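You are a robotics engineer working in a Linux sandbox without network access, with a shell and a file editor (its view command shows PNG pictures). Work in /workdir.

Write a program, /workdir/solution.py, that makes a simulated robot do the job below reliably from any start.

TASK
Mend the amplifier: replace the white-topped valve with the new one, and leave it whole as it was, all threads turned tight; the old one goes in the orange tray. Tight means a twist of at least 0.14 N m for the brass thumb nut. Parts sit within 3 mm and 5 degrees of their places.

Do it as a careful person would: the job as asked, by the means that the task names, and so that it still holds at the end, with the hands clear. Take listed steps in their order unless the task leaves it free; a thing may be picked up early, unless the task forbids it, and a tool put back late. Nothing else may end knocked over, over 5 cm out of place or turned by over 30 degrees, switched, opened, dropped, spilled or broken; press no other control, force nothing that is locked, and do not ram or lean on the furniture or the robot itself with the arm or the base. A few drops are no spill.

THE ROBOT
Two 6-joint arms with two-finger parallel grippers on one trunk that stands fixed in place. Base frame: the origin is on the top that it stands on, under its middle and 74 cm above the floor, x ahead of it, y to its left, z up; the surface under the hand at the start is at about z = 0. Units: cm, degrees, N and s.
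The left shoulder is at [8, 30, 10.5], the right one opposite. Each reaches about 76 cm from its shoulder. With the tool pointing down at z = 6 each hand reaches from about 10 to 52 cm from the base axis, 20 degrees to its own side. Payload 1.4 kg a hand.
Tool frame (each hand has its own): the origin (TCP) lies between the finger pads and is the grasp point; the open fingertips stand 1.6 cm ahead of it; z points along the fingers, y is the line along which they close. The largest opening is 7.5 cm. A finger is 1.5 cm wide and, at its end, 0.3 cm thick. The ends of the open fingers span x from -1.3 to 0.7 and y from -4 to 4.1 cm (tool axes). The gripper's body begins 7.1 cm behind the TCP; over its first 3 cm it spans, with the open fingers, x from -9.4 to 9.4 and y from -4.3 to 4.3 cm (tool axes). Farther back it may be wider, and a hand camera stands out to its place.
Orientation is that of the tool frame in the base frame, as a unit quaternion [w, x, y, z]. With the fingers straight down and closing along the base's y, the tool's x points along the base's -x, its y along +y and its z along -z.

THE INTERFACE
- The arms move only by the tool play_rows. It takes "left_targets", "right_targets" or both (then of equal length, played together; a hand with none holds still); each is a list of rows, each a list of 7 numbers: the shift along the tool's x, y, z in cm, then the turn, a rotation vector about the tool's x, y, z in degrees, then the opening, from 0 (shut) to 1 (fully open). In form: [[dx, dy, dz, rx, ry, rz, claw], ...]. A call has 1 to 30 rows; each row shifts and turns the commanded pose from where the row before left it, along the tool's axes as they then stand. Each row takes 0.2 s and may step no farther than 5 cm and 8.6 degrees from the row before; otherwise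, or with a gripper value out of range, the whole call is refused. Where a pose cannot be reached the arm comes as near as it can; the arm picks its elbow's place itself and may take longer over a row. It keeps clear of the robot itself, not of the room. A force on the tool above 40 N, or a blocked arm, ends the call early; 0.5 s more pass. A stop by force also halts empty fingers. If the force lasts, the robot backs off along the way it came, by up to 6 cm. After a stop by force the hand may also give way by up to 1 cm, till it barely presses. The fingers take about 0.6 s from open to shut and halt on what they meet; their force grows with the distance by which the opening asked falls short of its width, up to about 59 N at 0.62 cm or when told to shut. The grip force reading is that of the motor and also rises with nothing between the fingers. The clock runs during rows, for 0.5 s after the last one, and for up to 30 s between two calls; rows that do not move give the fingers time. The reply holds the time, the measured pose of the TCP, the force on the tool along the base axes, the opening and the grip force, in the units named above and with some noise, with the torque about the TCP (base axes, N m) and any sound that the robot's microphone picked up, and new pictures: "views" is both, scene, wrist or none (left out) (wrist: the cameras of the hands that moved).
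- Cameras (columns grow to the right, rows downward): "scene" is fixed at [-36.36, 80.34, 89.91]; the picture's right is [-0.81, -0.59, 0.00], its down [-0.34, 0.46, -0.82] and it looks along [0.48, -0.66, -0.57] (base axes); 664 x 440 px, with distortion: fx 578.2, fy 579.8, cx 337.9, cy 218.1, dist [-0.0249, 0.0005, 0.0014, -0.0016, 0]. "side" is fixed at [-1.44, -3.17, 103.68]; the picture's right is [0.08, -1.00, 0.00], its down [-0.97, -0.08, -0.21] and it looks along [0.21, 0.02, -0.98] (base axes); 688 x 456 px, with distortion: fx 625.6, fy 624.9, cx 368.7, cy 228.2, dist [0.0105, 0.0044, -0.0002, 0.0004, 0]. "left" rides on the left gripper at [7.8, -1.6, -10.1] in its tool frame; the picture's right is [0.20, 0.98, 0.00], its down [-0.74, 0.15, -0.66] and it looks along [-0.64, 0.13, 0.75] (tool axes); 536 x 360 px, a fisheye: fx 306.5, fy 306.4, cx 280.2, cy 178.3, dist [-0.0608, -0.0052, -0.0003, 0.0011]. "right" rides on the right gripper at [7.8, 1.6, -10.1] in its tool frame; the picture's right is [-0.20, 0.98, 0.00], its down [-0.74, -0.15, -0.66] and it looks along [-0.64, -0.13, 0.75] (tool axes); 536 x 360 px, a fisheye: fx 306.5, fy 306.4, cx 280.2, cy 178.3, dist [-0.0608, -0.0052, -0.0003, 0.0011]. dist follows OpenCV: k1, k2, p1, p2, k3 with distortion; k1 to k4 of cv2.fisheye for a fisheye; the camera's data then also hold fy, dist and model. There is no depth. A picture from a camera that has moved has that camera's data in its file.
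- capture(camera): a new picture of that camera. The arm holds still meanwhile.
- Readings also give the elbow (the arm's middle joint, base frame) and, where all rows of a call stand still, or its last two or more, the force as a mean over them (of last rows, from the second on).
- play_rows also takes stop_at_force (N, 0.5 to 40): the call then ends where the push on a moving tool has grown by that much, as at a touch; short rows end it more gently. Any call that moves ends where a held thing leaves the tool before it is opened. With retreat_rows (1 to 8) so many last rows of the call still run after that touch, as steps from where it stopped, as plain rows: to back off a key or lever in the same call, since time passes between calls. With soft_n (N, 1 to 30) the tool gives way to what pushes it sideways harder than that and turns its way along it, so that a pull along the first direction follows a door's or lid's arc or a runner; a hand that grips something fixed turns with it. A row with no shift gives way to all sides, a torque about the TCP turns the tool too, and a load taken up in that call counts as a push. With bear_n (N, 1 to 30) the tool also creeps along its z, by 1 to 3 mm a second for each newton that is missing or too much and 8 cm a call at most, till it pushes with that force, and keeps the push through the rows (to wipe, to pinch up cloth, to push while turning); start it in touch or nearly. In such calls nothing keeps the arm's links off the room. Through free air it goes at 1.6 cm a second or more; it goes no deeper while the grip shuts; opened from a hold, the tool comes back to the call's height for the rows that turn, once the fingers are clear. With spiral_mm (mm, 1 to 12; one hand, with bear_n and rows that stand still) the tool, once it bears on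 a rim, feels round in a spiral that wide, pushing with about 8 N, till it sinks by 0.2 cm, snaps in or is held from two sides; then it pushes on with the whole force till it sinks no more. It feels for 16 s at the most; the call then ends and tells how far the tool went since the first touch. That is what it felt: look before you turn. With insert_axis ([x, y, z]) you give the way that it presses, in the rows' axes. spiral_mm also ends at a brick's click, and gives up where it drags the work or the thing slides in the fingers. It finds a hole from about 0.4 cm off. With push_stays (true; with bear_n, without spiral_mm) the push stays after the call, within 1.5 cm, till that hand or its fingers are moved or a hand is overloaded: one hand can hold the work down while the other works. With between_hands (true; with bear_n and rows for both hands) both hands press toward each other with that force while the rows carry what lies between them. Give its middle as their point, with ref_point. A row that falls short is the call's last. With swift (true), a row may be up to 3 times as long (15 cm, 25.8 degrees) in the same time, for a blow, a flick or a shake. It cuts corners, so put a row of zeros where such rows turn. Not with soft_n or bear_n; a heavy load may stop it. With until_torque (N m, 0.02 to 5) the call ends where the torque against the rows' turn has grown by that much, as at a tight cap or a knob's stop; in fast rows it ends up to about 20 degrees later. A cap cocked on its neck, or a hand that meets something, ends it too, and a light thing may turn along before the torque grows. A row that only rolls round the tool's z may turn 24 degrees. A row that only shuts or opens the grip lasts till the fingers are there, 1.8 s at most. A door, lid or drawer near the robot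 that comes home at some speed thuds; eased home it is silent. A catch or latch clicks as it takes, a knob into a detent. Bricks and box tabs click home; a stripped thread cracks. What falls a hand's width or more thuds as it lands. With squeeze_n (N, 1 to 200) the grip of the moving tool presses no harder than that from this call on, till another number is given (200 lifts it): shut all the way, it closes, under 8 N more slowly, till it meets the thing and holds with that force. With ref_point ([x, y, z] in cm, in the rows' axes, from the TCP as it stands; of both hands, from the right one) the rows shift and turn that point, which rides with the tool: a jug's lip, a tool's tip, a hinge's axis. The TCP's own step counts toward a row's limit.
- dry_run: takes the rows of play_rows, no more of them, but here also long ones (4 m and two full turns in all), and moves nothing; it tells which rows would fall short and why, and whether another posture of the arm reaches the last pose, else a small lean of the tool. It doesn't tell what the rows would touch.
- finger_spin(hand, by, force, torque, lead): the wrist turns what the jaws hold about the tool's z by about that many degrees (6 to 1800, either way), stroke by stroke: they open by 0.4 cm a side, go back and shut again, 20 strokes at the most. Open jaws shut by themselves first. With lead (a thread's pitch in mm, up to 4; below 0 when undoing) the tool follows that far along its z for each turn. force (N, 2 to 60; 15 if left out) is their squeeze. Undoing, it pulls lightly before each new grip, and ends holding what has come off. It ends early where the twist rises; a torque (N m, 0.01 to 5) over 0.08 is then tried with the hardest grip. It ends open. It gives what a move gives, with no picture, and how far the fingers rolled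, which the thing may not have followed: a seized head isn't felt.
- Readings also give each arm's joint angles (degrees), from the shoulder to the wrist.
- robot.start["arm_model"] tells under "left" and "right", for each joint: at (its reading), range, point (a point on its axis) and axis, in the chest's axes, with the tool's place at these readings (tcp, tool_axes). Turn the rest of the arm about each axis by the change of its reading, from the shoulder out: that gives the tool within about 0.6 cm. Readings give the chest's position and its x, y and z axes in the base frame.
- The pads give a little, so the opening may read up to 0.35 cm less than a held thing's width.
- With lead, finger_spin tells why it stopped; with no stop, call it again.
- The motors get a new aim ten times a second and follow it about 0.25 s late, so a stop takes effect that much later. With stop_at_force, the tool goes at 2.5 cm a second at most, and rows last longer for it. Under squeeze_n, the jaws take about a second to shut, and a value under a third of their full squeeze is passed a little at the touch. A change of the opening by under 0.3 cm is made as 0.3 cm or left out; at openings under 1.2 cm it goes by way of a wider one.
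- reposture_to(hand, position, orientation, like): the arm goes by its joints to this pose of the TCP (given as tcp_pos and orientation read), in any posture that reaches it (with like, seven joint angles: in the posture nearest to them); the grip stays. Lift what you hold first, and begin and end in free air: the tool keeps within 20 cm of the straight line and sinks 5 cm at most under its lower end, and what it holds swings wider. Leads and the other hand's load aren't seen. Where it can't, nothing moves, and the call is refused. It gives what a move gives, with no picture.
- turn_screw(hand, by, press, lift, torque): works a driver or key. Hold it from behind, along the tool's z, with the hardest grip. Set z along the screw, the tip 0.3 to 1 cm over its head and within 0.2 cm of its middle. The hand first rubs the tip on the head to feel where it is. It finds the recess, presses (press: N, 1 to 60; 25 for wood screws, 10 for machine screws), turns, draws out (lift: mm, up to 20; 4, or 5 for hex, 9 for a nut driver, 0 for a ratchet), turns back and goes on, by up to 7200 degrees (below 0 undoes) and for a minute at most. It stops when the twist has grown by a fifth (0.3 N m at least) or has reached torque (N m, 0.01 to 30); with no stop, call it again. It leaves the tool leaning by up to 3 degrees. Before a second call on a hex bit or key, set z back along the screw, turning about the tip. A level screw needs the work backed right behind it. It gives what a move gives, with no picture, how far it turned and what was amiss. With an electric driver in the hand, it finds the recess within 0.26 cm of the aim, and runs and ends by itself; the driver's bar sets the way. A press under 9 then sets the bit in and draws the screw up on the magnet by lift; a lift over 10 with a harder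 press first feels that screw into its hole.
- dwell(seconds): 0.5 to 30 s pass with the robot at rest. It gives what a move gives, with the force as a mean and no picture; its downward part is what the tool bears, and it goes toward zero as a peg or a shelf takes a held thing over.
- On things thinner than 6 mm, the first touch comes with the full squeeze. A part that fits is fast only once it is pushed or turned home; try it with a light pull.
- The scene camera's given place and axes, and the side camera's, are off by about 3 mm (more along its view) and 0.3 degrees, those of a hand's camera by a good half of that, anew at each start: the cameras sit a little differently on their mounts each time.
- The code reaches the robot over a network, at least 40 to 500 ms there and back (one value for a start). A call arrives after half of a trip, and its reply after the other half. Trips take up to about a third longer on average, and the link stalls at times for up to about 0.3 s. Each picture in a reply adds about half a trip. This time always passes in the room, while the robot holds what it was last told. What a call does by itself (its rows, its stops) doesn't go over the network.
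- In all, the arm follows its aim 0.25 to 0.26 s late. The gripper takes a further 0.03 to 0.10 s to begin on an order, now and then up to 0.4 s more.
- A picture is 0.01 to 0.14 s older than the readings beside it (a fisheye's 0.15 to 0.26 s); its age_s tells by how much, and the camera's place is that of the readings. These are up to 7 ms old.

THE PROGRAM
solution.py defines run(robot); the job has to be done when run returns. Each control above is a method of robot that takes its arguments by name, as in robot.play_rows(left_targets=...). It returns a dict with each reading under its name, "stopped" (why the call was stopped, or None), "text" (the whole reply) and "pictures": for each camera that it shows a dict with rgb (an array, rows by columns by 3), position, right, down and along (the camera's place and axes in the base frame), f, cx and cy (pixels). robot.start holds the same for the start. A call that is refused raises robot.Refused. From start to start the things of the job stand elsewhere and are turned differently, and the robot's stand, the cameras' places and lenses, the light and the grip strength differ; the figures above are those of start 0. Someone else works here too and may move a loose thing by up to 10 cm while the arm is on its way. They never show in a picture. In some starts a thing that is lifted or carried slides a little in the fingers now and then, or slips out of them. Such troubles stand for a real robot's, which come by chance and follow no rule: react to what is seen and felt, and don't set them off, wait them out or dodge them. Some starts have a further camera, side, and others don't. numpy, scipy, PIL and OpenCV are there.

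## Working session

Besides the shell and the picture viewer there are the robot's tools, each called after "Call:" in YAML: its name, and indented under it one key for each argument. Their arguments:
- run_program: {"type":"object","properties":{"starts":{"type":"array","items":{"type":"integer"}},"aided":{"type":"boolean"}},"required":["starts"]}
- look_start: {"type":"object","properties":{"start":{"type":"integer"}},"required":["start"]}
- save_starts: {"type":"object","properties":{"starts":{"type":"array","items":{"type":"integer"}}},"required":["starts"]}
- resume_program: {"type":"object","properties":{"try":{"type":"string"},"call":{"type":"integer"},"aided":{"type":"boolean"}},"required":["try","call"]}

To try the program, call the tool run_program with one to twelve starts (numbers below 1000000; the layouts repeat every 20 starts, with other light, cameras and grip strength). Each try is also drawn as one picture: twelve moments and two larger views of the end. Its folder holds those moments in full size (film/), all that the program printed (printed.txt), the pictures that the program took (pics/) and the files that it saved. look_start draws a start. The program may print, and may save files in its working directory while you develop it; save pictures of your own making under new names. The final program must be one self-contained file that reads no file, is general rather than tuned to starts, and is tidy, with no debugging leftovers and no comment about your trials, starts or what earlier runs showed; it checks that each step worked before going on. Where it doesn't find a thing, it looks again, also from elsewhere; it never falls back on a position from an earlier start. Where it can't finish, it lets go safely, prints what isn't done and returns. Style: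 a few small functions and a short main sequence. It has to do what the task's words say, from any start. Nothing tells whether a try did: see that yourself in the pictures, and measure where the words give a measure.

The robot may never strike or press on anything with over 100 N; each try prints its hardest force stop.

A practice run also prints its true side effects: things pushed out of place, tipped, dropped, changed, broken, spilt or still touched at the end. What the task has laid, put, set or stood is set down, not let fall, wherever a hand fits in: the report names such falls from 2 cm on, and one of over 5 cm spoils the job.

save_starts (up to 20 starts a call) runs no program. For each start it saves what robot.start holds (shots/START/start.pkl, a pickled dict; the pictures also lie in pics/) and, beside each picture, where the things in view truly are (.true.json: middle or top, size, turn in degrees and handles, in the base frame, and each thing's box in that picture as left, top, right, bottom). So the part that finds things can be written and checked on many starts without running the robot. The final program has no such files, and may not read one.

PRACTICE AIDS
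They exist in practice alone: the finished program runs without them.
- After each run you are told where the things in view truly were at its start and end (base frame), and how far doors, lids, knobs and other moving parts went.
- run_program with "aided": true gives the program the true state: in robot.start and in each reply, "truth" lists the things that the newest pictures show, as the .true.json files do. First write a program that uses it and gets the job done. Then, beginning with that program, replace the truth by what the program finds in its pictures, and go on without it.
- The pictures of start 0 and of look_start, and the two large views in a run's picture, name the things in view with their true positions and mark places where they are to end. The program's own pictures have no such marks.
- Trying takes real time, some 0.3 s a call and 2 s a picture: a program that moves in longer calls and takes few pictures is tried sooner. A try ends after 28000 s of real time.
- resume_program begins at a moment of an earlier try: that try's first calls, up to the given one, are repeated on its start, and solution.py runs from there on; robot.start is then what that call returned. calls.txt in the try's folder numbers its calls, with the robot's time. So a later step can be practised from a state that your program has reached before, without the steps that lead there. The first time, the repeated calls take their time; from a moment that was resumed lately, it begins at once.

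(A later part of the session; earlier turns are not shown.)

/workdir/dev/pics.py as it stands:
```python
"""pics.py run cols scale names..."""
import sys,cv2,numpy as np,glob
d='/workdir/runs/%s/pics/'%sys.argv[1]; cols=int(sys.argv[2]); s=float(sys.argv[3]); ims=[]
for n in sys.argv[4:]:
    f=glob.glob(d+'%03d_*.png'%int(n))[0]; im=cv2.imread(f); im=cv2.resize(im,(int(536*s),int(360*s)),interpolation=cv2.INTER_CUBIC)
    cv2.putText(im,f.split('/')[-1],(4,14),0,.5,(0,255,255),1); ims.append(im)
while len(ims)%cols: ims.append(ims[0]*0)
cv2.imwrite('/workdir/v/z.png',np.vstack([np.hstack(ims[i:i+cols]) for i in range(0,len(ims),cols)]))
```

View /workdir/v/a.png

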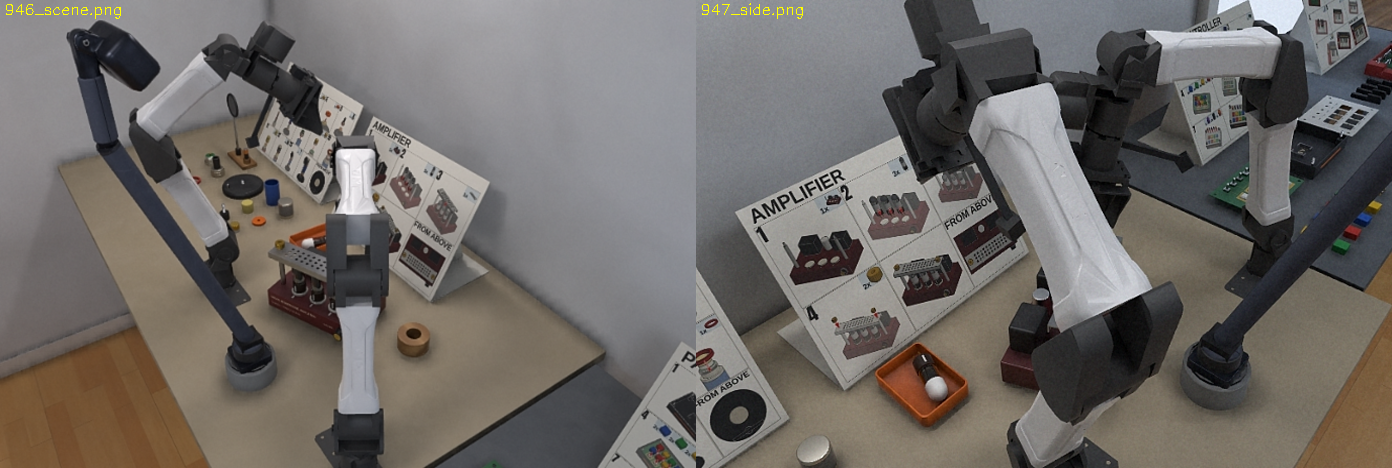

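```bash
cd /workdir; cat src/h_find.py
```

```text
# ---------------------------------------------------------------- finding things

SPOTS = np.array([(36, 22, 0), (20, 20, 0), (40, 4, 0), (20, -20, 0), (36, -22, 0), (40, -4, 0), (10, 0, 0),
                  (28, 38, 0), (28, -38, 0), (54, 30, 0), (54, -30, 0)])


def viewpoint(arm, target, distance, direction, count=15000):
    """The best posture for looking at a point from about this distance and direction, and a score for it."""
    world, eyes = arm.world, random_poses(arm.world.rng, count)
    spot, far = unit(world.rng.uniform((-0.17, -0.33, 1), (0.17, -0.17, 1), (count, 3))), world.rng.uniform(1, 1.5, count)
    along = np.einsum("nij,nj->ni", eyes[:, :3, :3], spot)
    eyes[:, :3, 3] = target - along * far[:, None] * distance
    T = eyes @ inv(arm.camera.relative())
    q = np.nan_to_num(arm.solve(T))
    score = 5 * along @ unit(direction) - 2 * far - norm(q - arm.joints) / 600 - 9 * (arm.chain.room(q) < 6)
    k = np.argsort(-score)[:700]
    sight = world.distance(target - along[k, None] * np.arange(7, distance, 2)[:, None], clutter=False).min(1)
    cramped = (arm.margin(T[k], OPEN) < 2.5) | (apply(T[k], arm.bulk(OPEN)[:, :3])[..., 2].min(1) < 8.5)
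    score = score[k] + np.minimum(sight, 3) / 2 - 9 * cramped
    return q[k[score.argmax()]], score.max()


def look_at(world, target, distance, direction=-UP, arms=None):
    """A view of a point with the camera of a free hand, or the nearest to it that can be had."""
    choices = [(*viewpoint(arm, target, distance, direction), arm) for arm in arms or world.arms if not arm.held]
    posture, score, arm = max(choices, key=lambda choice: choice[1])
    P("  viewpoint", arm.side, target, "%.1f" % score)  # DEV
    if score > 0:
        world.other(arm).travel(REST)
        arm.opening = OPEN
        arm.travel(posture)
    return world.view(arm.camera)


def survey(world, spots, fixed=True):
    """Views of the table by the fixed cameras and from above some spots, for finding things in them."""
    views = []
    for view in itertools.chain(map(world.view, world.cameras * fixed), (look_at(world, spot, 32) for spot in spots)):
        world.match(view, world.assembly())
        view.depth = depth_image(view, world.scene())
        views.append(view)
        world.chart([view])
    return views


def size_up(world, point):
    """Look at a point from all round, to learn how much room there is beside it."""
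    for yaw in range(0, 360, 60):
        world.chart([look_at(world, point, 32, turned(yaw)[:3, 0] * 0.6 - UP)])


def try_pose(things, stills, T, doubt):
    """Fit a thing and its riders from a rough pose to views, each with its scene. Returns score, pose and doubt."""
    thing = things[0]
    for much in (1.3, 0.5, 0.3):
        thing.put(T)
        thing.loosen(doubt * much, pose(thing.middle()))
        for view, _ in stills:
            view.camera.put(view.eye, view.doubt)
        shares, lengths = np.transpose([fit(view, things, [thing, *scene], thing.belief) for view, scene in stills])
        T = thing.pose()
    share = np.prod(np.sum(shares * lengths, 1) / np.sum(lengths + 10, 1)) ** (1 / len(things))
    sunk = apply(T, thing.corners())[:, 2].min() < -0.7
    taken = any(norm(other.middle() - thing.middle()) < 2 for other in stills[0][1])
    bore = np.mean([bore_score(view, thing) - 0.45 for view, _ in stills]) if thing.name == "thumb nut" else 0
    return share + 0.25 * bore - 0.06 * doubt[2] - (sunk or taken), T, doubt


def recognise(world, views, thing, poses, askew=False):
    """Put the thing at the best fitting of some rough poses, which it may also be lying askew of.

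    The views are taken one by one. Returns whether they bear it out.
    """
    thing.put(poses[0])
    twin, stills, trials = thing.twin(Belief()), [], [(0, T, FLAT) for T in poses]
    parts = [Thing(part.name, part.solids, twin.belief, local=part.relative(), parent=twin)
             for part in world.things if part.parent is thing]
    if askew:
        trials += [(0, raised(T, 1) @ pose(r=(x, y, 0)), ASKEW) for T in poses[:2] for x in (-20, 0, 20) for y in (-6, 6)]
    thing.local = None
    for view in views:
        still = copy.copy(view)
        still.camera, still.doubt = view.camera.twin(twin.belief), np.repeat([0.33, 1], 3) * max(0.3, view.camera.waver())
        stills.append((still, parts + [other.twin(Belief()) for other in world.scene() if thing not in (other, other.parent)]))
        fitted = [twin] + [part for part in parts if part.name == "guard" and view.camera.parent]
        trials = [try_pose(fitted, stills, T, doubt) for _, T, doubt in trials]
        score, T, doubt = max(trials, key=lambda trial: trial[0])
        P("recognise", thing.name, np.array([t[0] for t in trials]), T[:3, 3], "lean %.0f" % lean(T))  # DEV
        if score < 0.3:
            return False
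        thing.put(T)
    if score < max(0.5, world.needed(thing)):
        return False
    thing.loosen(doubt * (1.5 if parts else 0.3), pose(thing.middle()))
    world.match(view, [thing])
    world.chart([view])
    return True


def identify(world, thing, views, hints=()):
    """Look closely at the likely places of a thing. One that was handled may also lie askew or on its seat."""
    places = [place @ thing.rests for place in (*hints, *candidates(views, thing))]
    directions, handled = [-UP], thing.seat is not None
    if handled:
        places.append(world.amplifier.pose() @ thing.seat @ [pose(), pose(UP * THREAD), *thing.rests])
    if handled or thing.keyed:
        directions = [turned(yaw)[:3, 0] * 0.8 - UP for yaw in world.rng.uniform(0, 360) + np.arange(3) * 120]
    centre, distance = thing.corners().mean(0), 19 + norm(np.ptp(thing.corners(), axis=0)) / 2
    for poses in places:
        close = (look_at(world, apply(poses[0], centre), distance, way) for way in directions)
        looks = [close] if views[-1].camera.parent else [[view] for view in views]
        if any(recognise(world, look, thing, poses, handled and not thing.round) for look in looks):
            return True
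    thing.local = None
    return False


def find_roll(world, valve):
    """Find how a lying valve is turned about its axis, from three views of its pins."""
    scores, scene = np.zeros(60), [valve, *world.hands]
    for side in (-0.35, 0, 0.35):
        axis, tips = valve.pose()[:3, 2:].T
        view = look_at(world, tips, 22, 0.6 * axis + side * np.cross(UP, axis) - UP)
        world.doubt(valve, 5)
        if not world.match(view, [valve]):
            raise Failed(f"the {valve.name} is not where it was")
        local, saved = valve.relative(), world.belief.save()
        for k in range(60):
            valve.put(local @ turned(6 * k))
            world.doubt(valve, 3)
            fit(view, [valve], scene, world.belief)
            scores[k] += roll_score(view, valve, scene)
            world.belief.restore(saved)
        valve.put(local)
        P("roll", sorted(((round(v), 6 * k) for k, v in enumerate(scores) if v >= max(scores[k - 1], scores[k - 59])), reverse=True)[:4], (inv(valve.pose()) @ view.eye)[:3, 3])  # DEV
    if scores.max() < 0:
        raise Failed(f"the pins of the {valve.name} are not to be seen")
    valve.put(local @ turned(6 * scores.argmax()), [0, 0, 0, 0, 0, 4])
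    world.doubt(valve, 5)


def find_neck(world, nut):
    """Find which way up a nut stands, by a look from as near as if to take it."""
    upright, arms = pose(nut.middle() - UP * NUT_HEIGHT / 2), [arm for arm in world.arms if not arm.held]
    scores = [rate(arm, nut, upright @ UPRIGHT_GRIPS) for arm in arms]
    side, k = best(scores)
    if np.isfinite(scores[side][k]):
        arm = arms[side]
        world.other(arm).travel(REST)
        arm.opening = nut.width + GAP
        arm.travel(arm.solve(raised(upright @ UPRIGHT_GRIPS[k], nut.lift)))
        if not recognise(world, [world.view(arm.camera)], nut, upright @ nut.rests[:2]):
            raise Failed(f"the {nut.name} is not where it was")


def locate(world, thing):
    """Look for a thing on the table, first round where it was last."""
    last = thing.last = thing.last if thing.local is None else thing.pose()
    spots = [last[:3, 3] * [1, 1, 0], *sorted(SPOTS, key=lambda spot: norm(spot - last[:3, 3]))]
    thing.local, thing.parent, views = None, None, []
    for part in (spots[:1], spots[1:4], spots[4:]):
        views += survey(world, part, fixed=not views)
        if identify(world, thing, views, [pose(spots[0])] * thing.round):
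            if thing is world.guard and thing.pose()[:3, 0] @ last[:3, 0] < 0:
                thing.put(thing.pose() @ turned(180), FLAT * 0.2)
            if thing in world.nuts and abs(thing.pose()[2, 2]) > 0.9:
                find_neck(world, thing)
            return
    raise Failed(f"the {thing.name} is nowhere to be seen")


def still_seated(world, thing):
    """Whether a look from one of two sides shows the thing in its place on the amplifier."""
    ways = world.amplifier.pose()[:3, 1] * [[0.6], [-0.6]] - UP
    world.doubt(thing, 5)
    return any(thing in world.match(look_at(world, thing.middle(), 23, way), world.assembly()) for way in ways)


def white_in_tray(world):
    """Whether a look into the tray shows the white top of the old valve."""
    view = look_at(world, world.tray.middle(), 27)
    world.doubt(world.tray, 10)
    if not world.match(view, [world.tray]):
        raise Failed("the tray is not where it was")
    inside = apply(world.tray.pose(), np.mgrid[-3.5:3.6:0.25, -5.5:5.6:0.25, 2.5:3].reshape(3, -1).T)
    brightness, redness, _, depth = view.probe(np.dstack([view.tones, depth_image(view, world.hands)]), inside)[0].T
    area = np.sum((redness < 0.2) & (brightness > np.median(brightness)) & (depth > 20)) * 0.25 ** 2
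    P("white area", area)  # DEV
    return area > 2.5


def find_amplifier(world):
    """Find the amplifier with the fixed cameras, swinging the arms aside where they hide it, or else with those of the hands."""
    amplifier = world.amplifier
    last = [] if amplifier.local is None else [amplifier.pose()]
    for swing in (0, -30, 25):
        for arm in world.arms:
            arm.travel(REST + np.eye(6)[0] * swing)
        amplifier.local = None
        if identify(world, amplifier, survey(world, []), [T @ inv(amplifier.rests[0]) for T in last]):
            return
    if not last:
        return locate(world, amplifier)
    amplifier.put(*last, FLAT)
    if not still_seated(world, amplifier):
        raise Failed("the amplifier is nowhere to be seen")


def calibrate(world, arm, distance):
    """Learn the errors of an arm from views of the amplifier. Returns whether enough of them showed it."""
    inward, found = -np.sign(arm.chain.points[0, 1]), 0
    for direction in ((0.5, 0.5 * inward, -1), (0, 0, -1), (-0.4, 0.5 * inward, -1)):
        view = look_at(world, world.amplifier.middle(), distance, direction, [arm])
        if world.amplifier in world.match(view, world.assembly()):
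            world.chart([view])
            found += 1
    return found > 1


def look_round(world):
    """Find the things of the job and learn the errors of both arms."""
    for part in (world.guard, *world.nuts, *world.valves):
        part.put(part.seat, FLAT * 0.025 * (not part.keyed), world.amplifier)
    find_amplifier(world)
    arms = world.arms[::-1]
    for distance in (29, 36, 29):
        arms = [arm for arm in arms if not calibrate(world, arm, distance)]
    if arms:
        raise Failed(f"the {arms[0].side} camera does not see the amplifier")
    views = survey(world, SPOTS[:6])
    identify(world, world.holder, views)
    for thing in (world.new, world.tray):
        if not identify(world, thing, views):
            locate(world, thing)


def wake(world):
    """Learn the cameras' colours and mounts from the first pictures, and draw the hands back and up."""
    for camera in world.cameras + [arm.camera for arm in world.arms]:
        picture = world.robot.start["pictures"][camera.name]
        camera.cast = colour_cast(world.view(camera, picture))
        if camera.parent:
            world.match(world.view(camera, picture), [camera.parent.hand])
        else:
            world.heights = carve(world.heights, world.view(camera, picture))
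    for arm in world.arms:
        arm.slide(pose((-8, 0, 2)) @ arm.tool(), 2)
        arm.travel(REST)
```

```bash
cd /workdir; ls runs/030_start132/pics | grep png | awk -F_ '$1>440' | tr '\n' ' '; python3 dev/pics.py 030_start130 4 0.8 404 407 409 433 435 437 440 442 446 448 459 462 465 467 470 474 476 487 490 493 496 500 502 505
```

```text
443_right.png 449_right.png 457_right.png 460_right.png 462_left.png 468_left.png 476_left.png 478_left.png 487_left.png 489_left.png 492_left.png 496_left.png 498_left.png 500_left.png 502_left.png 504_left.png 506_left.png 509_left.png 513_left.png 514_scene.png 515_side.png 517_left.png 520_left.png 527_left.png 529_left.png 538_left.png 540_left.png 542_left.png 545_left.png 546_scene.png 547_side.png 549_left.png 553_left.png 559_left.png 561_left.png 566_left.png 568_left.png 569_left.png 572_left.png 574_left.png 578_left.png 583_left.png 591_left.png 597_left.png 603_left.png 609_left.png 616_left.png 622_left.png 628_left.png 634_left.png 640_left.png 647_left.png 654_left.png 660_left.png 666_left.png 672_left.png 679_left.png 685_left.png 691_left.png 703_left.png 716_left.png 728_left.png 741_left.png 753_left.png 766_left.png 772_scene.png 773_side.png 776_right.png 779_right.png 783_right.png 785_right.png 794_right.png 796_right.png 797_right.png 800_right.png 802_right.png 805_right.png 809_right.png 815_right.png 822_right.png 828_right.png 834_right.png 840_right.png 846_right.png 852_right.png 859_right.png 865_right.png 871_right.png 877_right.png 889_right.png 902_right.png 915_right.png 927_right.png 942_right.png 946_scene.png 947_side.png 
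```

View /workdir/v/z.png

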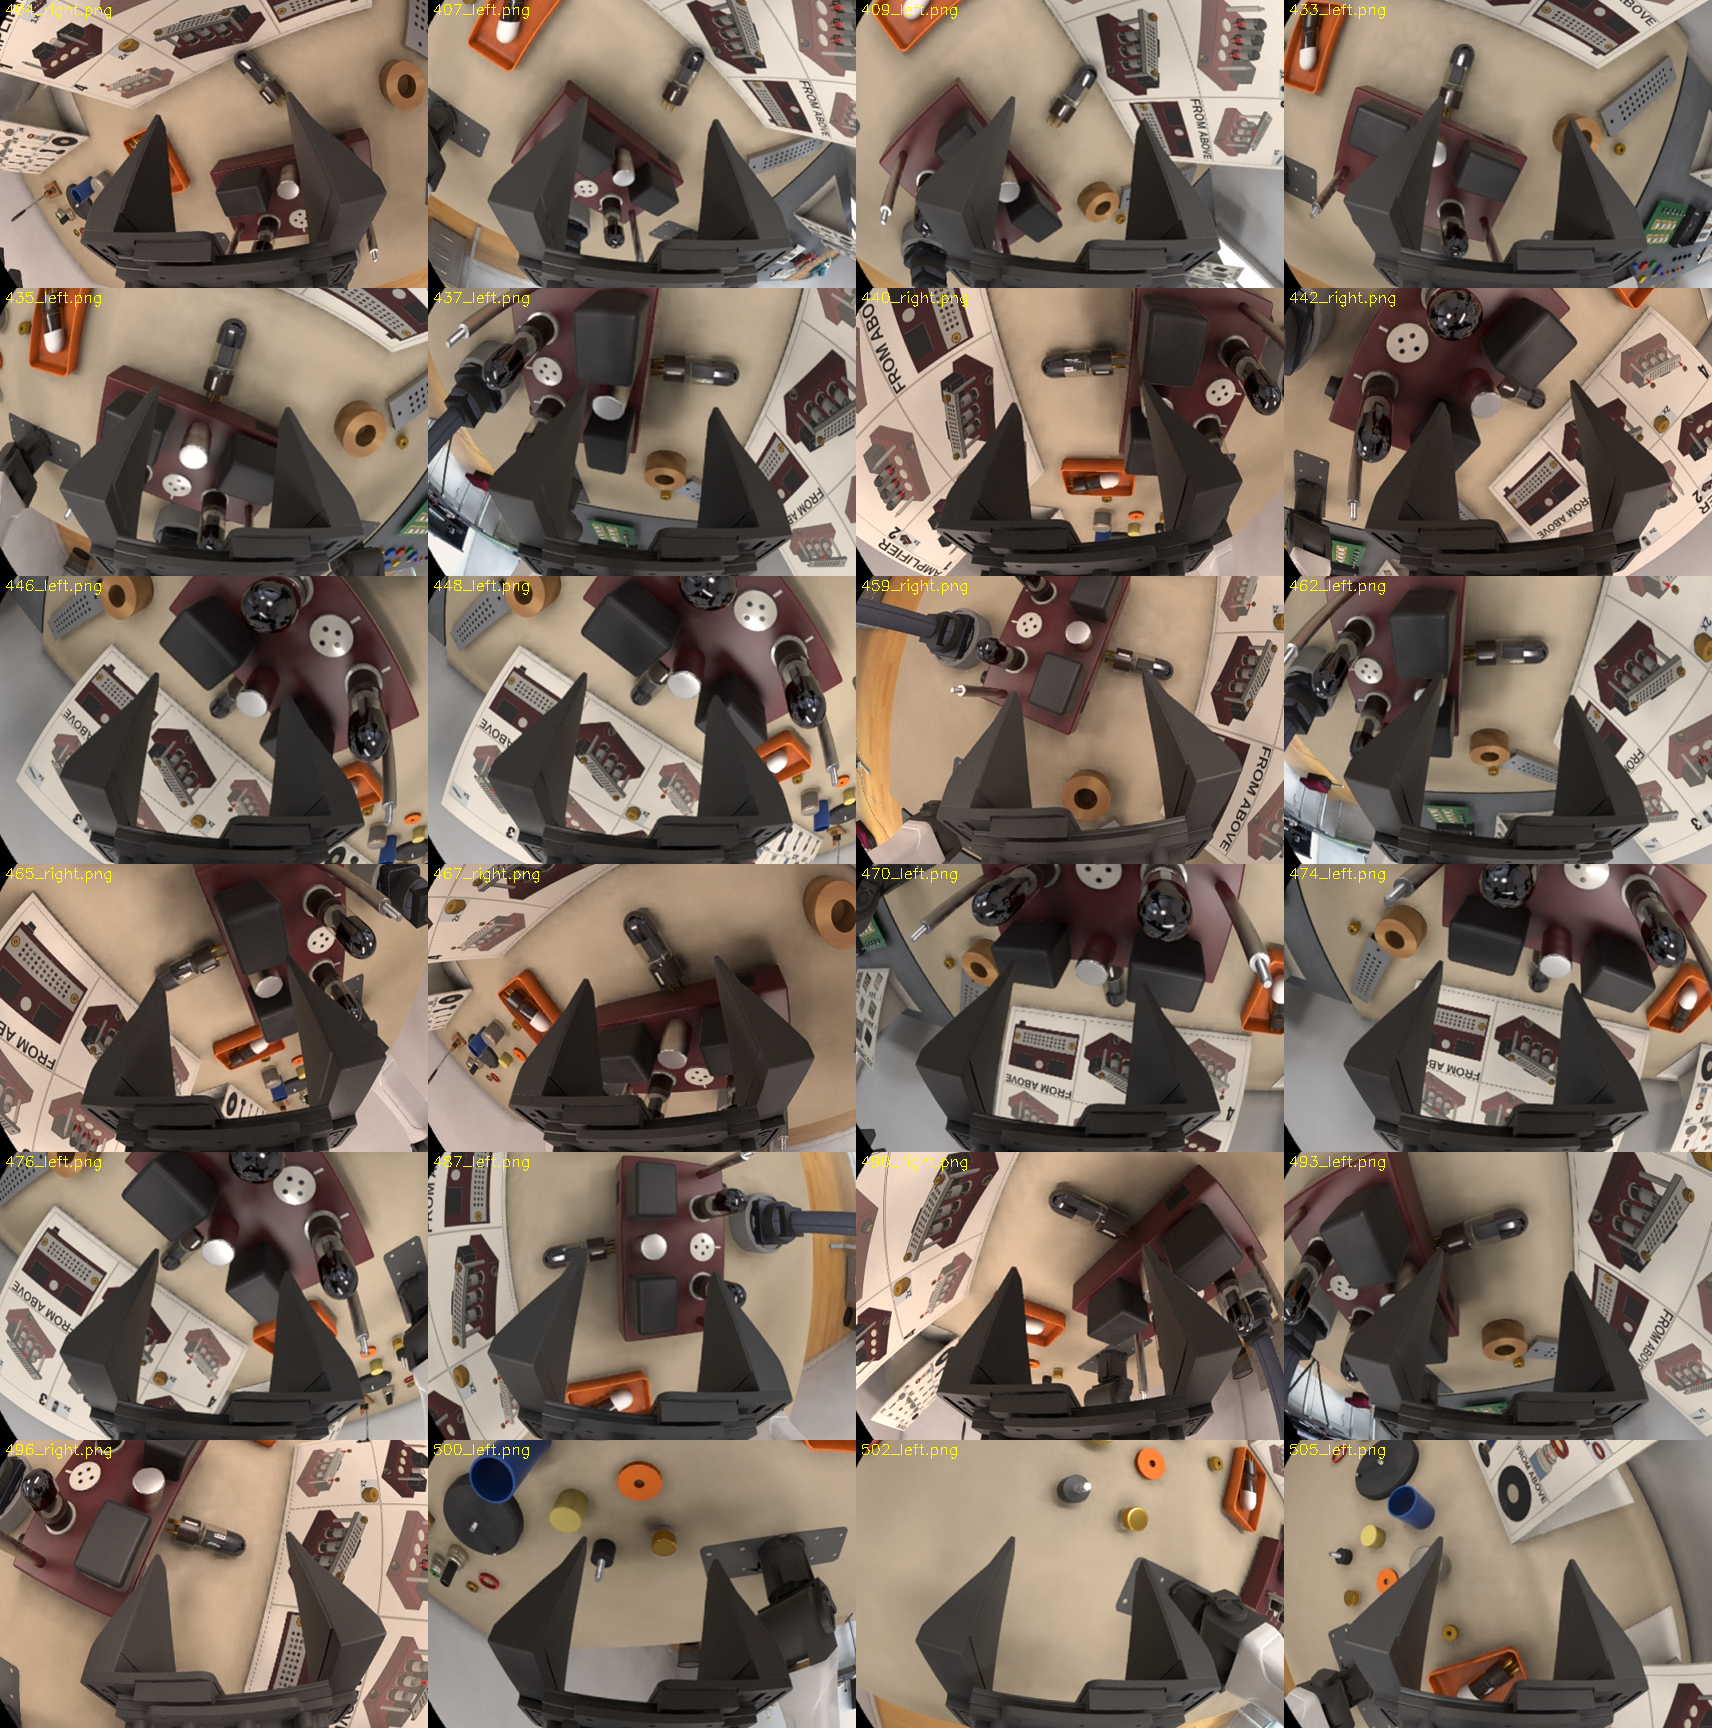

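```bash
cd /workdir; cat src/i_handle.py
```

```text
# ---------------------------------------------------------------- handling things

GAP = 1.4
SLOPES = (0, 10, 20, 28, 34)


def comfort(margin):
    """A score for clearances: room counts only up to a comfortable amount, and none rules a choice out."""
    return np.where(margin > 0, -2 * np.exp(-np.maximum(margin, 0)), -np.inf)


def best(scores):
    return np.unravel_index(np.argmax(scores), np.shape(scores))


def room_round(world, thing, places):
    """The gap between a thing at these poses and everything else."""
    return (world.distance(apply(places, thing.balls[:, :3]), [thing]) - thing.balls[:, 3]).min(-1)


def rate(arm, thing, T):
    """Scores for tool poses at which a thing is taken or put down from above."""
    margin = arm.margin(raised(T, 0.6 * (thing is arm.held)), thing.width + GAP, [thing])
    fine = margin > 0
    score = comfort(margin)
    score[fine] += comfort(arm.margin(raised(T[fine], thing.lift), thing.width + GAP, [thing])) / 2
    score[fine] -= norm((arm.solve(T[fine]) - REST) / [500, 500, 500, 900, 300, 500])
    return score


def grip_scores(arm, thing, grips):
    """The grips with which this arm could hold the thing now, and their scores."""
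    if thing.parent in arm.world.arms:
        grip = inv(thing.relative())
        alike = (norm(rotvec(grips @ inv(grip))) < 25) & (norm((grips - grip)[:, :3, 3]) < 1.8)
        return grip[None], np.array([0 if thing is arm.held and alike.any() else -np.inf])
    T, off_centre = thing.pose() @ grips, norm(apply(grips, [PAD])[:, 0, :2])
    scores = rate(arm, thing, T) - 3 * abs(T[:, 2, 1]) + off_centre * (2 if thing.keyed else -1)
    if thing.parent:
        scores += -40 * arm.side_force(T) ** 2 if thing.keyed else steep(None, grips)
    else:
        sight = np.linspace((T @ arm.camera.relative())[:, :3, 3], T[:, :3, 3] + T[:, :3, 2], 12)
        scores += 5 * np.minimum(arm.world.distance(sight, [thing], clutter=False).min(0) - 0.5, 0)
    return grips, scores


def plan_direct(arm, thing, goals, grips, liking):
    """(score, arm, grip, goal) for the best way in which one arm brings the thing to one of the goals."""
    grips, scores = grip_scores(arm, thing, grips)
    ranked = np.argsort(-scores)[:max(1, np.isfinite(scores).sum())]
    usable = np.r_[ranked[:30], ranked[30::len(ranked) // 50 + 1]]
    grips = grips[usable]
    scores = scores[usable] + rate(arm, thing, goals[:, None] @ grips) + liking(goals[:, None], grips)
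    goal, grip = best(scores)
    return scores[goal, grip], arm, grips[grip], goals[goal]


def plan_handover(giver, thing, goals, grips, liking):
    """(score, giver, its grip, the thing's pose where the hands meet, the other hand's grip)."""
    world, taker, width = giver.world, giver.world.other(giver), thing.width + GAP
    firsts, first_scores = grip_scores(giver, thing, thing.grips)
    second_scores = (rate(taker, thing, goals[:, None] @ grips) + liking(goals[:, None], grips)).max(0)
    a, b = np.argsort(-first_scores)[:80], np.argsort(-second_scores)[:60]
    mine, theirs = giver.bulk(width), taker.bulk(width)
    apart = gaps(apply(firsts[a, None], mine[:, :3]), mine[:, 3], apply(grips[None, b], theirs[:, :3]), theirs[:, 3])
    pairs = first_scores[a, None] + second_scores[b] + comfort(apart - 1.3)
    meetings = random_poses(world.rng, 4000, (12, -22, 7), (42, 22, 32))
    filled = apply(meetings, thing.balls[:, :3])
    meetings = meetings[(np.minimum(world.distance(filled, [thing]), filled[..., 2]) - thing.balls[:, 3]).min(1) > 3]
    plans = [(-np.inf,)]
    for i, j in zip(*np.unravel_index(np.argsort(-pairs, None)[:min(40, np.isfinite(pairs).sum())], pairs.shape)):
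        first, second = meetings @ firsts[a[i]], meetings[:, None] @ [grips[b[j]], raised(grips[b[j]], 4.5)]
        room = np.minimum(giver.chain.room(giver.solve(first)), taker.chain.room(taker.solve(second)).min(1))
        for k in sorted(np.flatnonzero(room > 6), key=lambda k: first[k, 2, 3] - min(room[k], 14))[:8]:
            giving, taking = giver.limbs(giver.solve(first[k])), taker.limbs(taker.solve(second[k, 0]))
            margin = min(giver.margin(first[k] @ [pose(), pose(UP * -4)], width, [thing], taking).min(),
                         taker.margin(second[k], width, [thing], giving).min())
            score = pairs[i, j] + comfort(margin - 1.5) - first[k, 2, 3] / 50
            plans.append((score, giver, firsts[a[i]], meetings[k], grips[b[j]]))
    return max(plans, key=lambda plan: plan[0])


def clamp(arm, thing, squeeze):
    """Shut the fingers on a thing and check its width."""
    if abs(arm.jaws(0, squeeze) - thing.width + 0.15) > 0.4:
        arm.jaws(thing.width + GAP)
        raise Failed(f"the fingers missed the {thing.name}")


def reach(arm, thing, grip, way):
    """Put the open fingers round a thing, coming from this far away (a vector) and looking at it twice."""
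    arm.opening = thing.width + GAP
    arm.travel(arm.solve(pose(way) @ thing.pose() @ grip))
    arm.world.confirm(arm, thing)
    arm.settle(pose(way) @ thing.pose() @ grip, within=0.3)
    arm.settle(pose(way * 0.1) @ thing.pose() @ grip, within=0.3)
    arm.world.confirm(arm, thing)
    arm.settle(thing.pose() @ grip, within=0.13)


def take(arm, thing):
    clamp(arm, thing, thing.squeeze)
    thing.move_to(arm, [0.12, 0.12, 0.12, 1.5, 1.5, 2])
    arm.held = thing


def let_go(arm):
    thing, arm.held = arm.held, None
    thing.move_to(None, [0.2, 0.2, 0.2, 3, 3, 3])
    arm.jaws(thing.width + GAP)


def holding(arm, T):
    """The tool pose that brings the held thing to a pose."""
    return T @ inv(arm.held.relative())


def pull_out(arm):
    """Pull the held valve straight up, ever harder, until it is out of its socket."""
    start = arm.tool()
    for height in np.arange(0.8, 7, 0.4):
        arm.run_rows(arm.solve(np.array([raised(start, height - 0.2), raised(start, height)])))
        P("pull %.1f" % height, arm.tool()[:3, 3] - start[:3, 3], rotvec(inv(start) @ arm.tool()), arm.read("force"))  # DEV
        if arm.tool()[2, 3] > start[2, 3] + PIN_LENGTH:
            return


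def pick(arm, thing, grip):
    world, plugged = arm.world, thing.keyed and thing.parent
    world.other(arm).travel(REST)
    reach(arm, thing, grip, UP * thing.lift)
    take(arm, thing)
    above = raised(arm.tool(), thing.lift)
    if plugged:
        pull_out(arm)
    arm.slide(above, 0.4)
    world.confirm(arm, thing)


def hand_over(giver, thing, meeting, grip):
    taker = giver.world.other(giver)
    taker.travel(REST)
    giver.travel(giver.solve(holding(giver, meeting)))
    giver.world.confirm(giver, thing)
    reach(taker, thing, grip, thing.pose()[:3, 2] * 4.5)
    take(taker, thing)
    giver.held = None
    giver.jaws(thing.width + GAP)
    giver.slide(giver.tool() @ pose(UP * -4))
    giver.travel(REST)
    giver.world.confirm(taker, thing)


def nudge(world, thing):
    """Push a thing that lies too close to others to be gripped into the open, with the shut fingers."""
    def gain(yaw):
        place = pose(turned(yaw)[:3, 0] * 2) @ thing.pose()
        return min(room_round(world, thing, place), 4) - norm(place[:3, 3] - (28, 0, 0)) / 10

    tips = np.repeat(random_poses(world.rng, 30000, (-6, 0, 0), (-0.7, 0, 0))[:, None], 4, 1)
    tips[:, 2:, 0, 3], tips[:, ::3, 2, 3] = 1.5, 3
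    shoulder = [*thing.middle()[:2], apply(thing.pose(), thing.corners())[:, 2].max() - 0.5]
    paths = pose(shoulder, UP * max(AROUND, key=gain)) @ tips[tips[:, 0, 2, 2] < -0.7] @ pose(UP * -1.5)
    scores = [comfort(arm.margin(paths, 0, [thing]).min(1)) + 5 * np.minimum(arm.margin(paths[:, 1], 0), 0.4)
              for arm in world.arms]
    side, k = best(scores)
    P("nudge", thing.name, side, scores[side][k], paths[k, 1:3, :3, 3].ravel(), "tilt %.0f" % (180 - lean(paths[k, 0])))  # DEV
    if np.isfinite(scores[side][k]):
        arm = world.arms[side]
        world.other(arm).travel(REST)
        arm.jaws(0, 25)
        arm.travel(arm.solve(paths[k, 0]))
        for T in paths[k]:
            arm.settle(T, within=0.3, tries=2)


def bring(world, thing, goals, grips, liking, may_turn=True):
    """Get a thing into a hand with one of these grips, so that it can go to one of the goals. Returns arm and goal."""
    for _ in range(6):
        if thing is world.new and not thing.parent:
            find_roll(world, thing)
        plans = [plan_direct(arm, thing, goals, grips, liking) for arm in world.arms]
        score, arm, grip, goal = max(plans, key=lambda plan: plan[0])
        P("direct", thing.name, "%.2f" % score, arm.side, grip[:3, 3], "tilt %.0f" % (180 - lean(grip)), goal[:3, 3], "lean %.0f" % lean(goal))  # DEV
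        if np.isfinite(score) and arm.held:
            return arm, goal
        if np.isfinite(score):
            pick(arm, thing, grip)
            continue
        plans = [plan_handover(arm, thing, goals, grips, liking) for arm in world.arms if may_turn and not thing.round]
        score, *plan = max(plans, key=lambda plan: plan[0], default=[score])
        P("handover", score, plan and (plan[0].side, "tilt %.0f cam %.1f" % (180 - lean(plan[1]), plan[1][2, 0]), plan[2][:3, 3], plan[2][:3, 2], "tilt %.0f yaw %.0f" % (180 - lean(plan[3]), heading(plan[3][:3, 0]))))  # DEV
        if np.isfinite(score) and plan[0].held:
            hand_over(plan[0], thing, *plan[2:])
        elif np.isfinite(score):
            pick(plan[0], thing, plan[1])
        elif may_turn:
            park(world, thing, goals[0, :3, 3])
        else:
            break
    size_up(world, goals[0, :3, 3] if thing.parent in world.arms else thing.middle())
    if not thing.parent and not any(np.isfinite(grip_scores(arm, thing, thing.grips)[1]).any() for arm in world.arms):
        nudge(world, thing)
    raise Failed(f"no way to bring the {thing.name} to its place")


def set_down(arm, place):
    thing = arm.held
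    try:
        arm.settle(holding(arm, raised(place, 0.6)), within=0.2, tries=4)
    except Failed:
        arm.world.avoid(apply(place, thing.balls[:, :3]))
        raise
    arm.slide(holding(arm, raised(place, -0.1)), 0.25)
    let_go(arm)
    arm.slide(raised(arm.tool(), thing.lift))


def carry(arm, place):
    """Carry the held thing to above a pose."""
    arm.world.other(arm).travel(REST)
    arm.travel(arm.solve(holding(arm, raised(place, arm.held.lift))))
    return arm.world.confirm(arm, arm.held)


def laid(thing, T, floor=0.0):
    """A pose moved up or down until the thing just touches a floor."""
    return raised(T, floor - apply(T, thing.corners())[:, 2].min())


def can_be_righted(world, nut, places):
    """Whether a nut that lies on its side at these poses can be taken from its top, so that it can be stood up."""
    yaws = angle_about(UP, np.eye(3)[0], places[:, :3, 2])
    T = np.array([grips_at([*place[:2, 3], 1], [yaw], [42]) for place, yaw in zip(places, yaws)])
    return np.any([arm.margin(T, nut.width + GAP, [nut]) > 0.2 for arm in world.arms], 0) & (abs(places[:, 2:3, 2]) < 0.7)


def park(world, thing, near):
    """Lay a thing on a free piece of the table near a point, well clear of tall things and if possible the right way up."""
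    def liking(places, grips):
        spots, up = places[..., :3, 3], places[..., 2, 2]
        beside, above = room_round(world, thing, places), world.distance(spots + UP * 24)
        room = np.minimum(beside, 7) + np.minimum(above, 19) + np.minimum(spots[..., 0], 25) / 2
        settled = -abs(up) if thing.keyed else up - abs(up) * norm(places[..., :2, 2])
        righted = thing.round and can_be_righted(world, thing, places[:, 0])
        return room / 5 - norm((spots - near)[..., :2]) / 30 + 7 * settled + 2.5 * righted

    def somewhere(rest):
        tipped = turned(rng.uniform(0, 360)) @ pose(r=(0, -rng.choice(slopes), 0))
        return laid(thing, pose(rng.uniform((12, -40, 0), (45, 40, 0))) @ tipped @ rest @ turned(rng.choice(rolls)))

    rng = world.rng
    slopes, rolls = ([0], [0]) if thing is world.guard else (SLOPES if thing.keyed else SLOPES[:3], AROUND)
    places = np.array([somewhere(thing.rests[k % 2 * rng.integers(len(thing.rests))]) for k in range(4000)])
    arm, place = bring(world, thing, places[room_round(world, thing, places) > 1.5][:700], thing.grips, liking, may_turn=False)
    carry(arm, place)
    set_down(arm, place)
    if place[2, 2] < 0.999 or not recognise(world, [world.view(arm.camera)], thing, [place]):
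        locate(world, thing)


def line_up(arm, seat, within=0.07):
    """Bring the held thing to a pose on the amplifier, as the camera sees both."""
    world, thing = arm.world, arm.held
    for _ in range(4):
        arm.settle(holding(arm, world.amplifier.pose() @ seat), thing.relative()[:3, 3], within * 0.8, 8)
        error = misfit(arm, thing, seat)
        if norm(error[:3, 3] * [1, 1, 0.4]) < within and norm(rotvec(error)) < 1:
            break


def misfit(arm, thing, seat):
    """The pose of a thing, seen anew, in the frame of its seat on the amplifier."""
    if not set(arm.world.confirm(arm, thing)) & set(arm.world.assembly()):
        raise Failed("the amplifier is not where it was")
    error = inv(arm.world.amplifier.pose() @ seat) @ thing.pose()
    P("   misfit", error[:3, 3], rotvec(error), arm.read("force"))  # DEV
    return error


def lower_onto(arm, seat, rim, enough):
    """Lower the held thing onto its seat until it is below the height `enough`; off its mark it stops at `rim`.

    A thing that will not go in is laid down, so that it is taken afresh.
    """
    world, thing = arm.world, arm.held
    carry(arm, world.amplifier.pose() @ seat)
    for attempt in range(9):
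        aside = pose(turned(137.5 * attempt)[:3, 0] * 0.07 * np.sqrt(max(0, attempt - 1)))
        line_up(arm, aside @ raised(seat, rim + 0.3))
        arm.slide(holding(arm, world.amplifier.pose() @ aside @ raised(seat, rim - 0.9)), 0.15)
        height = apply(misfit(arm, thing, seat), thing.ends)[:, 2].max()
        P(" lowered", thing.name, attempt, round(height, 2))  # DEV
        if height < enough:
            return
        if thing.round or height > rim:
            sight = thing.middle() - arm.camera.pose()[:3, 3]
            thing.local = pose(sight @ arm.tool()[:3, :3] / sight[2] * (rim - height) * 0.7) @ thing.local
        arm.slide(raised(arm.tool(), 0.5), 0.25)
    arm.slide(holding(arm, world.amplifier.pose() @ raised(seat, thing.lift)))
    park(world, thing, thing.middle())
    raise Failed(f"the {thing.name} does not go in")


def leave_seated(arm, seat):
    """Check that the held thing sits in its place on the amplifier, let go of it and see that it stays."""
    thing = arm.held
    if apply(misfit(arm, thing, seat), thing.ends)[:, 2].max() > 0.3:
        raise Failed(f"the {thing.name} does not sit in its place")
    let_go(arm)
    thing.put(seat, FLAT * 0.1, arm.world.amplifier)
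    arm.slide(raised(arm.tool(), thing.lift))
    if norm(apply(misfit(arm, thing, seat), thing.ends) - thing.ends).max() > 0.25:
        raise Failed(f"the {thing.name} did not stay in its place")


def steep(goals, grips):
    """A liking for grips with the wrist right above the thing, so that pulling and pushing do not bend it."""
    off = norm(grips[:, 2, :3] - unit([-0.22, 0, -1]))
    return np.where(off < 0.33, -20 * off ** 2, -np.inf)
```

```bash
cd /workdir; cat src/k_job.py
```

```text
# ---------------------------------------------------------------- the job

MISHAPS = Failed, ValueError, IndexError  # a search among no choices at all raises one of the last two


def take_off(world, thing):
    """Take a nut or the guard off the amplifier and lay it on the table."""
    if thing in world.nuts and thing.parent is world.amplifier:
        unscrew(world, thing)
    park(world, thing, thing.middle())


def pick_out_old_valve(world):
    """See which of the valves has the white top."""
    view = look_at(world, world.valves[1].middle(), 26, world.amplifier.pose()[:3, 1] * 0.5 - UP)
    if world.amplifier not in world.match(view, world.assembly()):
        raise Failed("the amplifier is not where it was")
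    brightness = [np.median(view.probe(view.tones, apply(valve.pose(), rod(0.8, 7.6, 8.8)))[0][:, 0]) for valve in world.valves]
    P("tops", brightness)  # DEV
    if max(brightness) < np.median(brightness) + 0.1:
        raise Failed("no valve has a white top")
    world.old = world.valves[np.argmax(brightness)]
    for valve in world.valves:
        valve.solids = valve_solids("white" if valve is world.old else "getter")


def put_in_tray(world, valve):
    """Pull the old valve and lay it in the tray."""
    def places():
        return world.tray.pose() @ [laid(valve, turned(yaw) @ pose(r=(0, -slope, 0)) @ valve.rests[0] @ turned(roll), TRAY_FLOOR)
                                    for yaw in (-110, -90, -70, 70, 90, 110) for slope in SLOPES for roll in AROUND]

    def liking(goals, grips):
        return -3 * goals[..., 2, 2]

    if valve.parent is not world.tray:
        arm, place = bring(world, valve, places(), valve.grips, liking)
        place = inv(world.tray.pose()) @ place
        carry(arm, world.tray.pose() @ place)
        world.confirm(arm, world.tray)
        set_down(arm, world.tray.pose() @ place)
        find_again(world, valve)
        if valve.parent is not world.tray:
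            raise Failed("the old valve did not stay in the tray")


def plug_in(world, valve):
    """Set the new valve's pins in the free socket and push until it is home."""
    def liking(goals, grips):
        return steep(goals, grips) - abs(grips[:, 1, 0])

    seat = valve.seat = world.old.seat
    grips = grips_at(UP * 7.3, range(-45, 46, 15), (10, 16, 22, 28))
    arm, _ = bring(world, valve, world.amplifier.pose() @ [seat], grips, liking)
    lower_onto(arm, seat, PIN_LENGTH, PIN_LENGTH - 0.17)
    for force in range(4, 34, 4):
        arm.press(holding(arm, world.amplifier.pose() @ seat), valve.relative()[:3, 3], -force)
        if misfit(arm, valve, seat)[2, 3] < 0.2:
            break
    arm.press(holding(arm, world.amplifier.pose() @ seat), valve.relative()[:3, 3], -force - 3)
    arm.press(arm.tool(), PAD, 0)
    leave_seated(arm, seat)


def put_guard_on(world, guard):
    seat = guard.seat
    arm, _ = bring(world, guard, world.amplifier.pose() @ [seat], guard.grips, steep)
    lower_onto(arm, seat, STUD_Z - GUARD_Z + 0.2, 1.1)
    arm.slide(holding(arm, world.amplifier.pose() @ raised(seat, -0.1)), 0.2)
    leave_seated(arm, seat)


def put_nut_on(world, nut):
    seat = raised(nut.seat, THREAD)
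    if nut.parent is not world.amplifier:
        arm, goal = bring(world, nut, world.amplifier.pose() @ seat @ [turned(yaw) for yaw in AROUND], UPRIGHT_GRIPS, steep)
        seat = inv(world.amplifier.pose()) @ goal
        lower_onto(arm, seat, STUD_Z - GUARD_Z - THREAD, 0.25)
        leave_seated(arm, seat)
    tighten(world, nut)


def withdraw(world):
    """Get the hands clear after a mishap. A thing that is still between the fingers stays there."""
    for arm in sorted(world.arms, key=lambda arm: bool(arm.held)):
        if not arm.held and not arm.opening:
            arm.jaws(min(OPEN, arm.read("gripper_width") + GAP))
        arm.retreat()


def find_again(world, thing):
    """Make sure of where a thing is: in a hand, on the amplifier, in the tray or on the table."""
    if thing is world.amplifier:
        find_amplifier(world)
    elif thing.parent in world.arms or thing.parent is world.amplifier and still_seated(world, thing):
        return
    elif thing is world.old and white_in_tray(world):
        thing.put(raised(turned(90), TRAY_FLOOR) @ thing.rests[0], parent=world.tray)
    else:
        locate(world, thing)


def check_places(world, suspects):
    """Look again for the suspects and for each thing through which the fixed cameras now see the table."""
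    views = [world.view(camera) for camera in world.cameras]
    for thing in (thing for thing in world.placed() if not thing.parent):
        inner = apply(thing.pose(), [solid.centre for solid in thing.solids if solid.hard and solid.seen])
        if any(np.mean(np.prod(view.probe(bare_table(view), inner), 0)) > 0.3 for view in views):
            suspects = [thing, *suspects]
    for thing in world.things:
        if thing in suspects:
            find_again(world, thing)


def persist(world, step, *things):
    """Do a step, and after a mishap do it again from where the things then are."""
    name = step.__name__.replace("_", " ")
    needed = {*things, world.tray} if step is put_in_tray else set(things)
    for attempt in range(6):
        P("=====", step.__name__, attempt, "t", world.reading["time"], "call", NCALL[0])  # DEV
        try:
            if attempt:
                withdraw(world)
            check_places(world, needed | {world.amplifier} if attempt else needed - set(world.placed()))
            return step(world, *things)
        except (*MISHAPS, world.robot.Refused) as error:
            P("MISHAP", error, [(f.name, f.lineno) for f in traceback.extract_tb(error.__traceback__)][1:])  # DEV
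            print(f"Mishap at '{name}': {error}.")
    raise Failed(f"'{name}' does not succeed")


def mend(world):
    wake(world)
    persist(world, look_round)
    for thing in (*world.nuts, world.guard):
        persist(world, take_off, thing)
    persist(world, pick_out_old_valve)
    persist(world, put_in_tray, world.old)
    persist(world, plug_in, world.new)
    persist(world, put_guard_on, world.guard)
    for nut in world.nuts:
        persist(world, put_nut_on, nut)


def stand_back(world):
    """Lay down whatever is still in a hand and draw both hands back."""
    for arm in world.arms:
        if arm.held:
            park(world, arm.held, arm.held.middle())
    withdraw(world)


def left_to_do(world):
    done = {"put the old valve in the tray": world.old and world.old.parent is world.tray,
            "plug in the new valve": world.new.parent is world.amplifier,
            "put the guard on": world.guard.parent is world.amplifier,
            "screw the thumb nuts tight": all(nut.tight for nut in world.nuts)}
    return [job for job in done if not done[job]]


def run(robot):
    world = World(robot)
    try:
        mend(world)
        print("The new valve is in, the guard is on, both nuts are tight and the old valve lies in the tray.")
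    except (*MISHAPS, robot.Refused) as error:
        print(f"Stopped: {error}. Not done: {', '.join(left_to_do(world))}.")
    try:
        persist(world, stand_back)
    except Failed:
        print("Not done: draw the hands back.")
```

```bash
cd /workdir; python3 dev/pics.py 030_start132 3 1.0 509 513 549 766 776 942; cp v/z.png v/a.png; ls runs/030_start130/pics | grep png | awk -F_ '$1>330 && $1<430' | tr '\n' ' '; sed -n '325,425p' runs/030_start130/calls.txt | awk '{printf "%s %s %s | ",$1,$2,$4}'
```

```text
332_right.png 333_right.png 341_left.png 342_scene.png 343_side.png 346_right.png 348_right.png 350_right.png 354_left.png 358_scene.png 359_side.png 360_scene.png 361_side.png 362_scene.png 363_side.png 365_right.png 368_left.png 370_left.png 373_right.png 377_left.png 379_left.png 382_right.png 385_left.png 389_right.png 392_right.png 395_left.png 398_right.png 400_right.png 404_right.png 407_left.png 409_left.png 424_scene.png 425_side.png 427_scene.png 428_side.png 429_scene.png 325 694.1 play_rows | 326 700.2 play_rows | 327 700.3 capture | 328 705.9 play_rows | 329 706.0 capture | 330 714.2 play_rows | 331 718.7 play_rows | 332 718.8 capture | 333 730.6 play_rows | 334 734.4 play_rows | 335 734.5 capture | 336 740.7 play_rows | 337 740.8 capture | 338 748.2 play_rows | 339 752.3 play_rows | 340 752.4 capture | 341 761.0 play_rows | 342 764.4 play_rows | 343 764.5 capture | 344 771.5 play_rows | 345 775.4 play_rows | 346 775.5 capture | 347 780.5 play_rows | 348 786.0 play_rows | 349 786.0 capture | 350 793.8 play_rows | 351 797.2 play_rows | 352 797.3 capture | 353 801.1 play_rows | 354 804.4 play_rows | 355 804.5 capture | 356 809.7 play_rows | 357 809.8 capture | 358 817.0 play_rows | 359 819.6 play_rows | 360 819.7 capture | 361 825.5 play_rows |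 362 830.3 play_rows | 363 830.4 capture | 364 832.8 play_rows | 365 832.9 capture | 366 839.1 play_rows | 367 843.3 play_rows | 368 849.1 play_rows | 369 849.9 play_rows | 370 851.7 play_rows | 371 854.5 play_rows | 372 855.3 play_rows | 373 856.9 play_rows | 374 857.7 play_rows | 375 858.7 play_rows | 376 859.5 reposture_to | 377 861.1 play_rows | 378 865.8 play_rows | 379 865.9 capture | 380 866.0 capture | 381 867.8 play_rows | 382 867.9 capture | 383 868.1 capture | 384 870.8 capture | 385 871.1 capture | 386 873.0 play_rows | 387 878.3 play_rows | 388 878.4 capture | 389 881.7 play_rows | 390 881.8 capture | 391 887.5 play_rows | 392 887.6 capture | 393 895.8 play_rows | 394 899.6 play_rows | 395 899.7 capture | 396 911.0 play_rows | 397 911.1 capture | 398 919.0 play_rows | 399 923.3 play_rows | 400 923.4 capture | 401 928.5 play_rows | 402 928.6 capture | 403 932.5 reposture_to | 404 934.1 play_rows | 405 938.2 play_rows | 406 938.2 capture | 407 938.4 capture | 408 938.8 capture | 409 939.0 capture | 410 941.5 capture | 411 941.9 capture | 412 946.7 play_rows | 413 946.8 capture | 414 952.8 play_rows | 415 956.4 play_rows | 416 956.5 capture | 417 962.5 play_rows | 418 966.1 play_rows | 419 966.2 capture | 420 973.9 play_rows | 421 974.0 capture | 422 985.7 play_rows | 423 989.8 play_rows | 424 989.9 capture | 425 994.4 play_rows | 
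```

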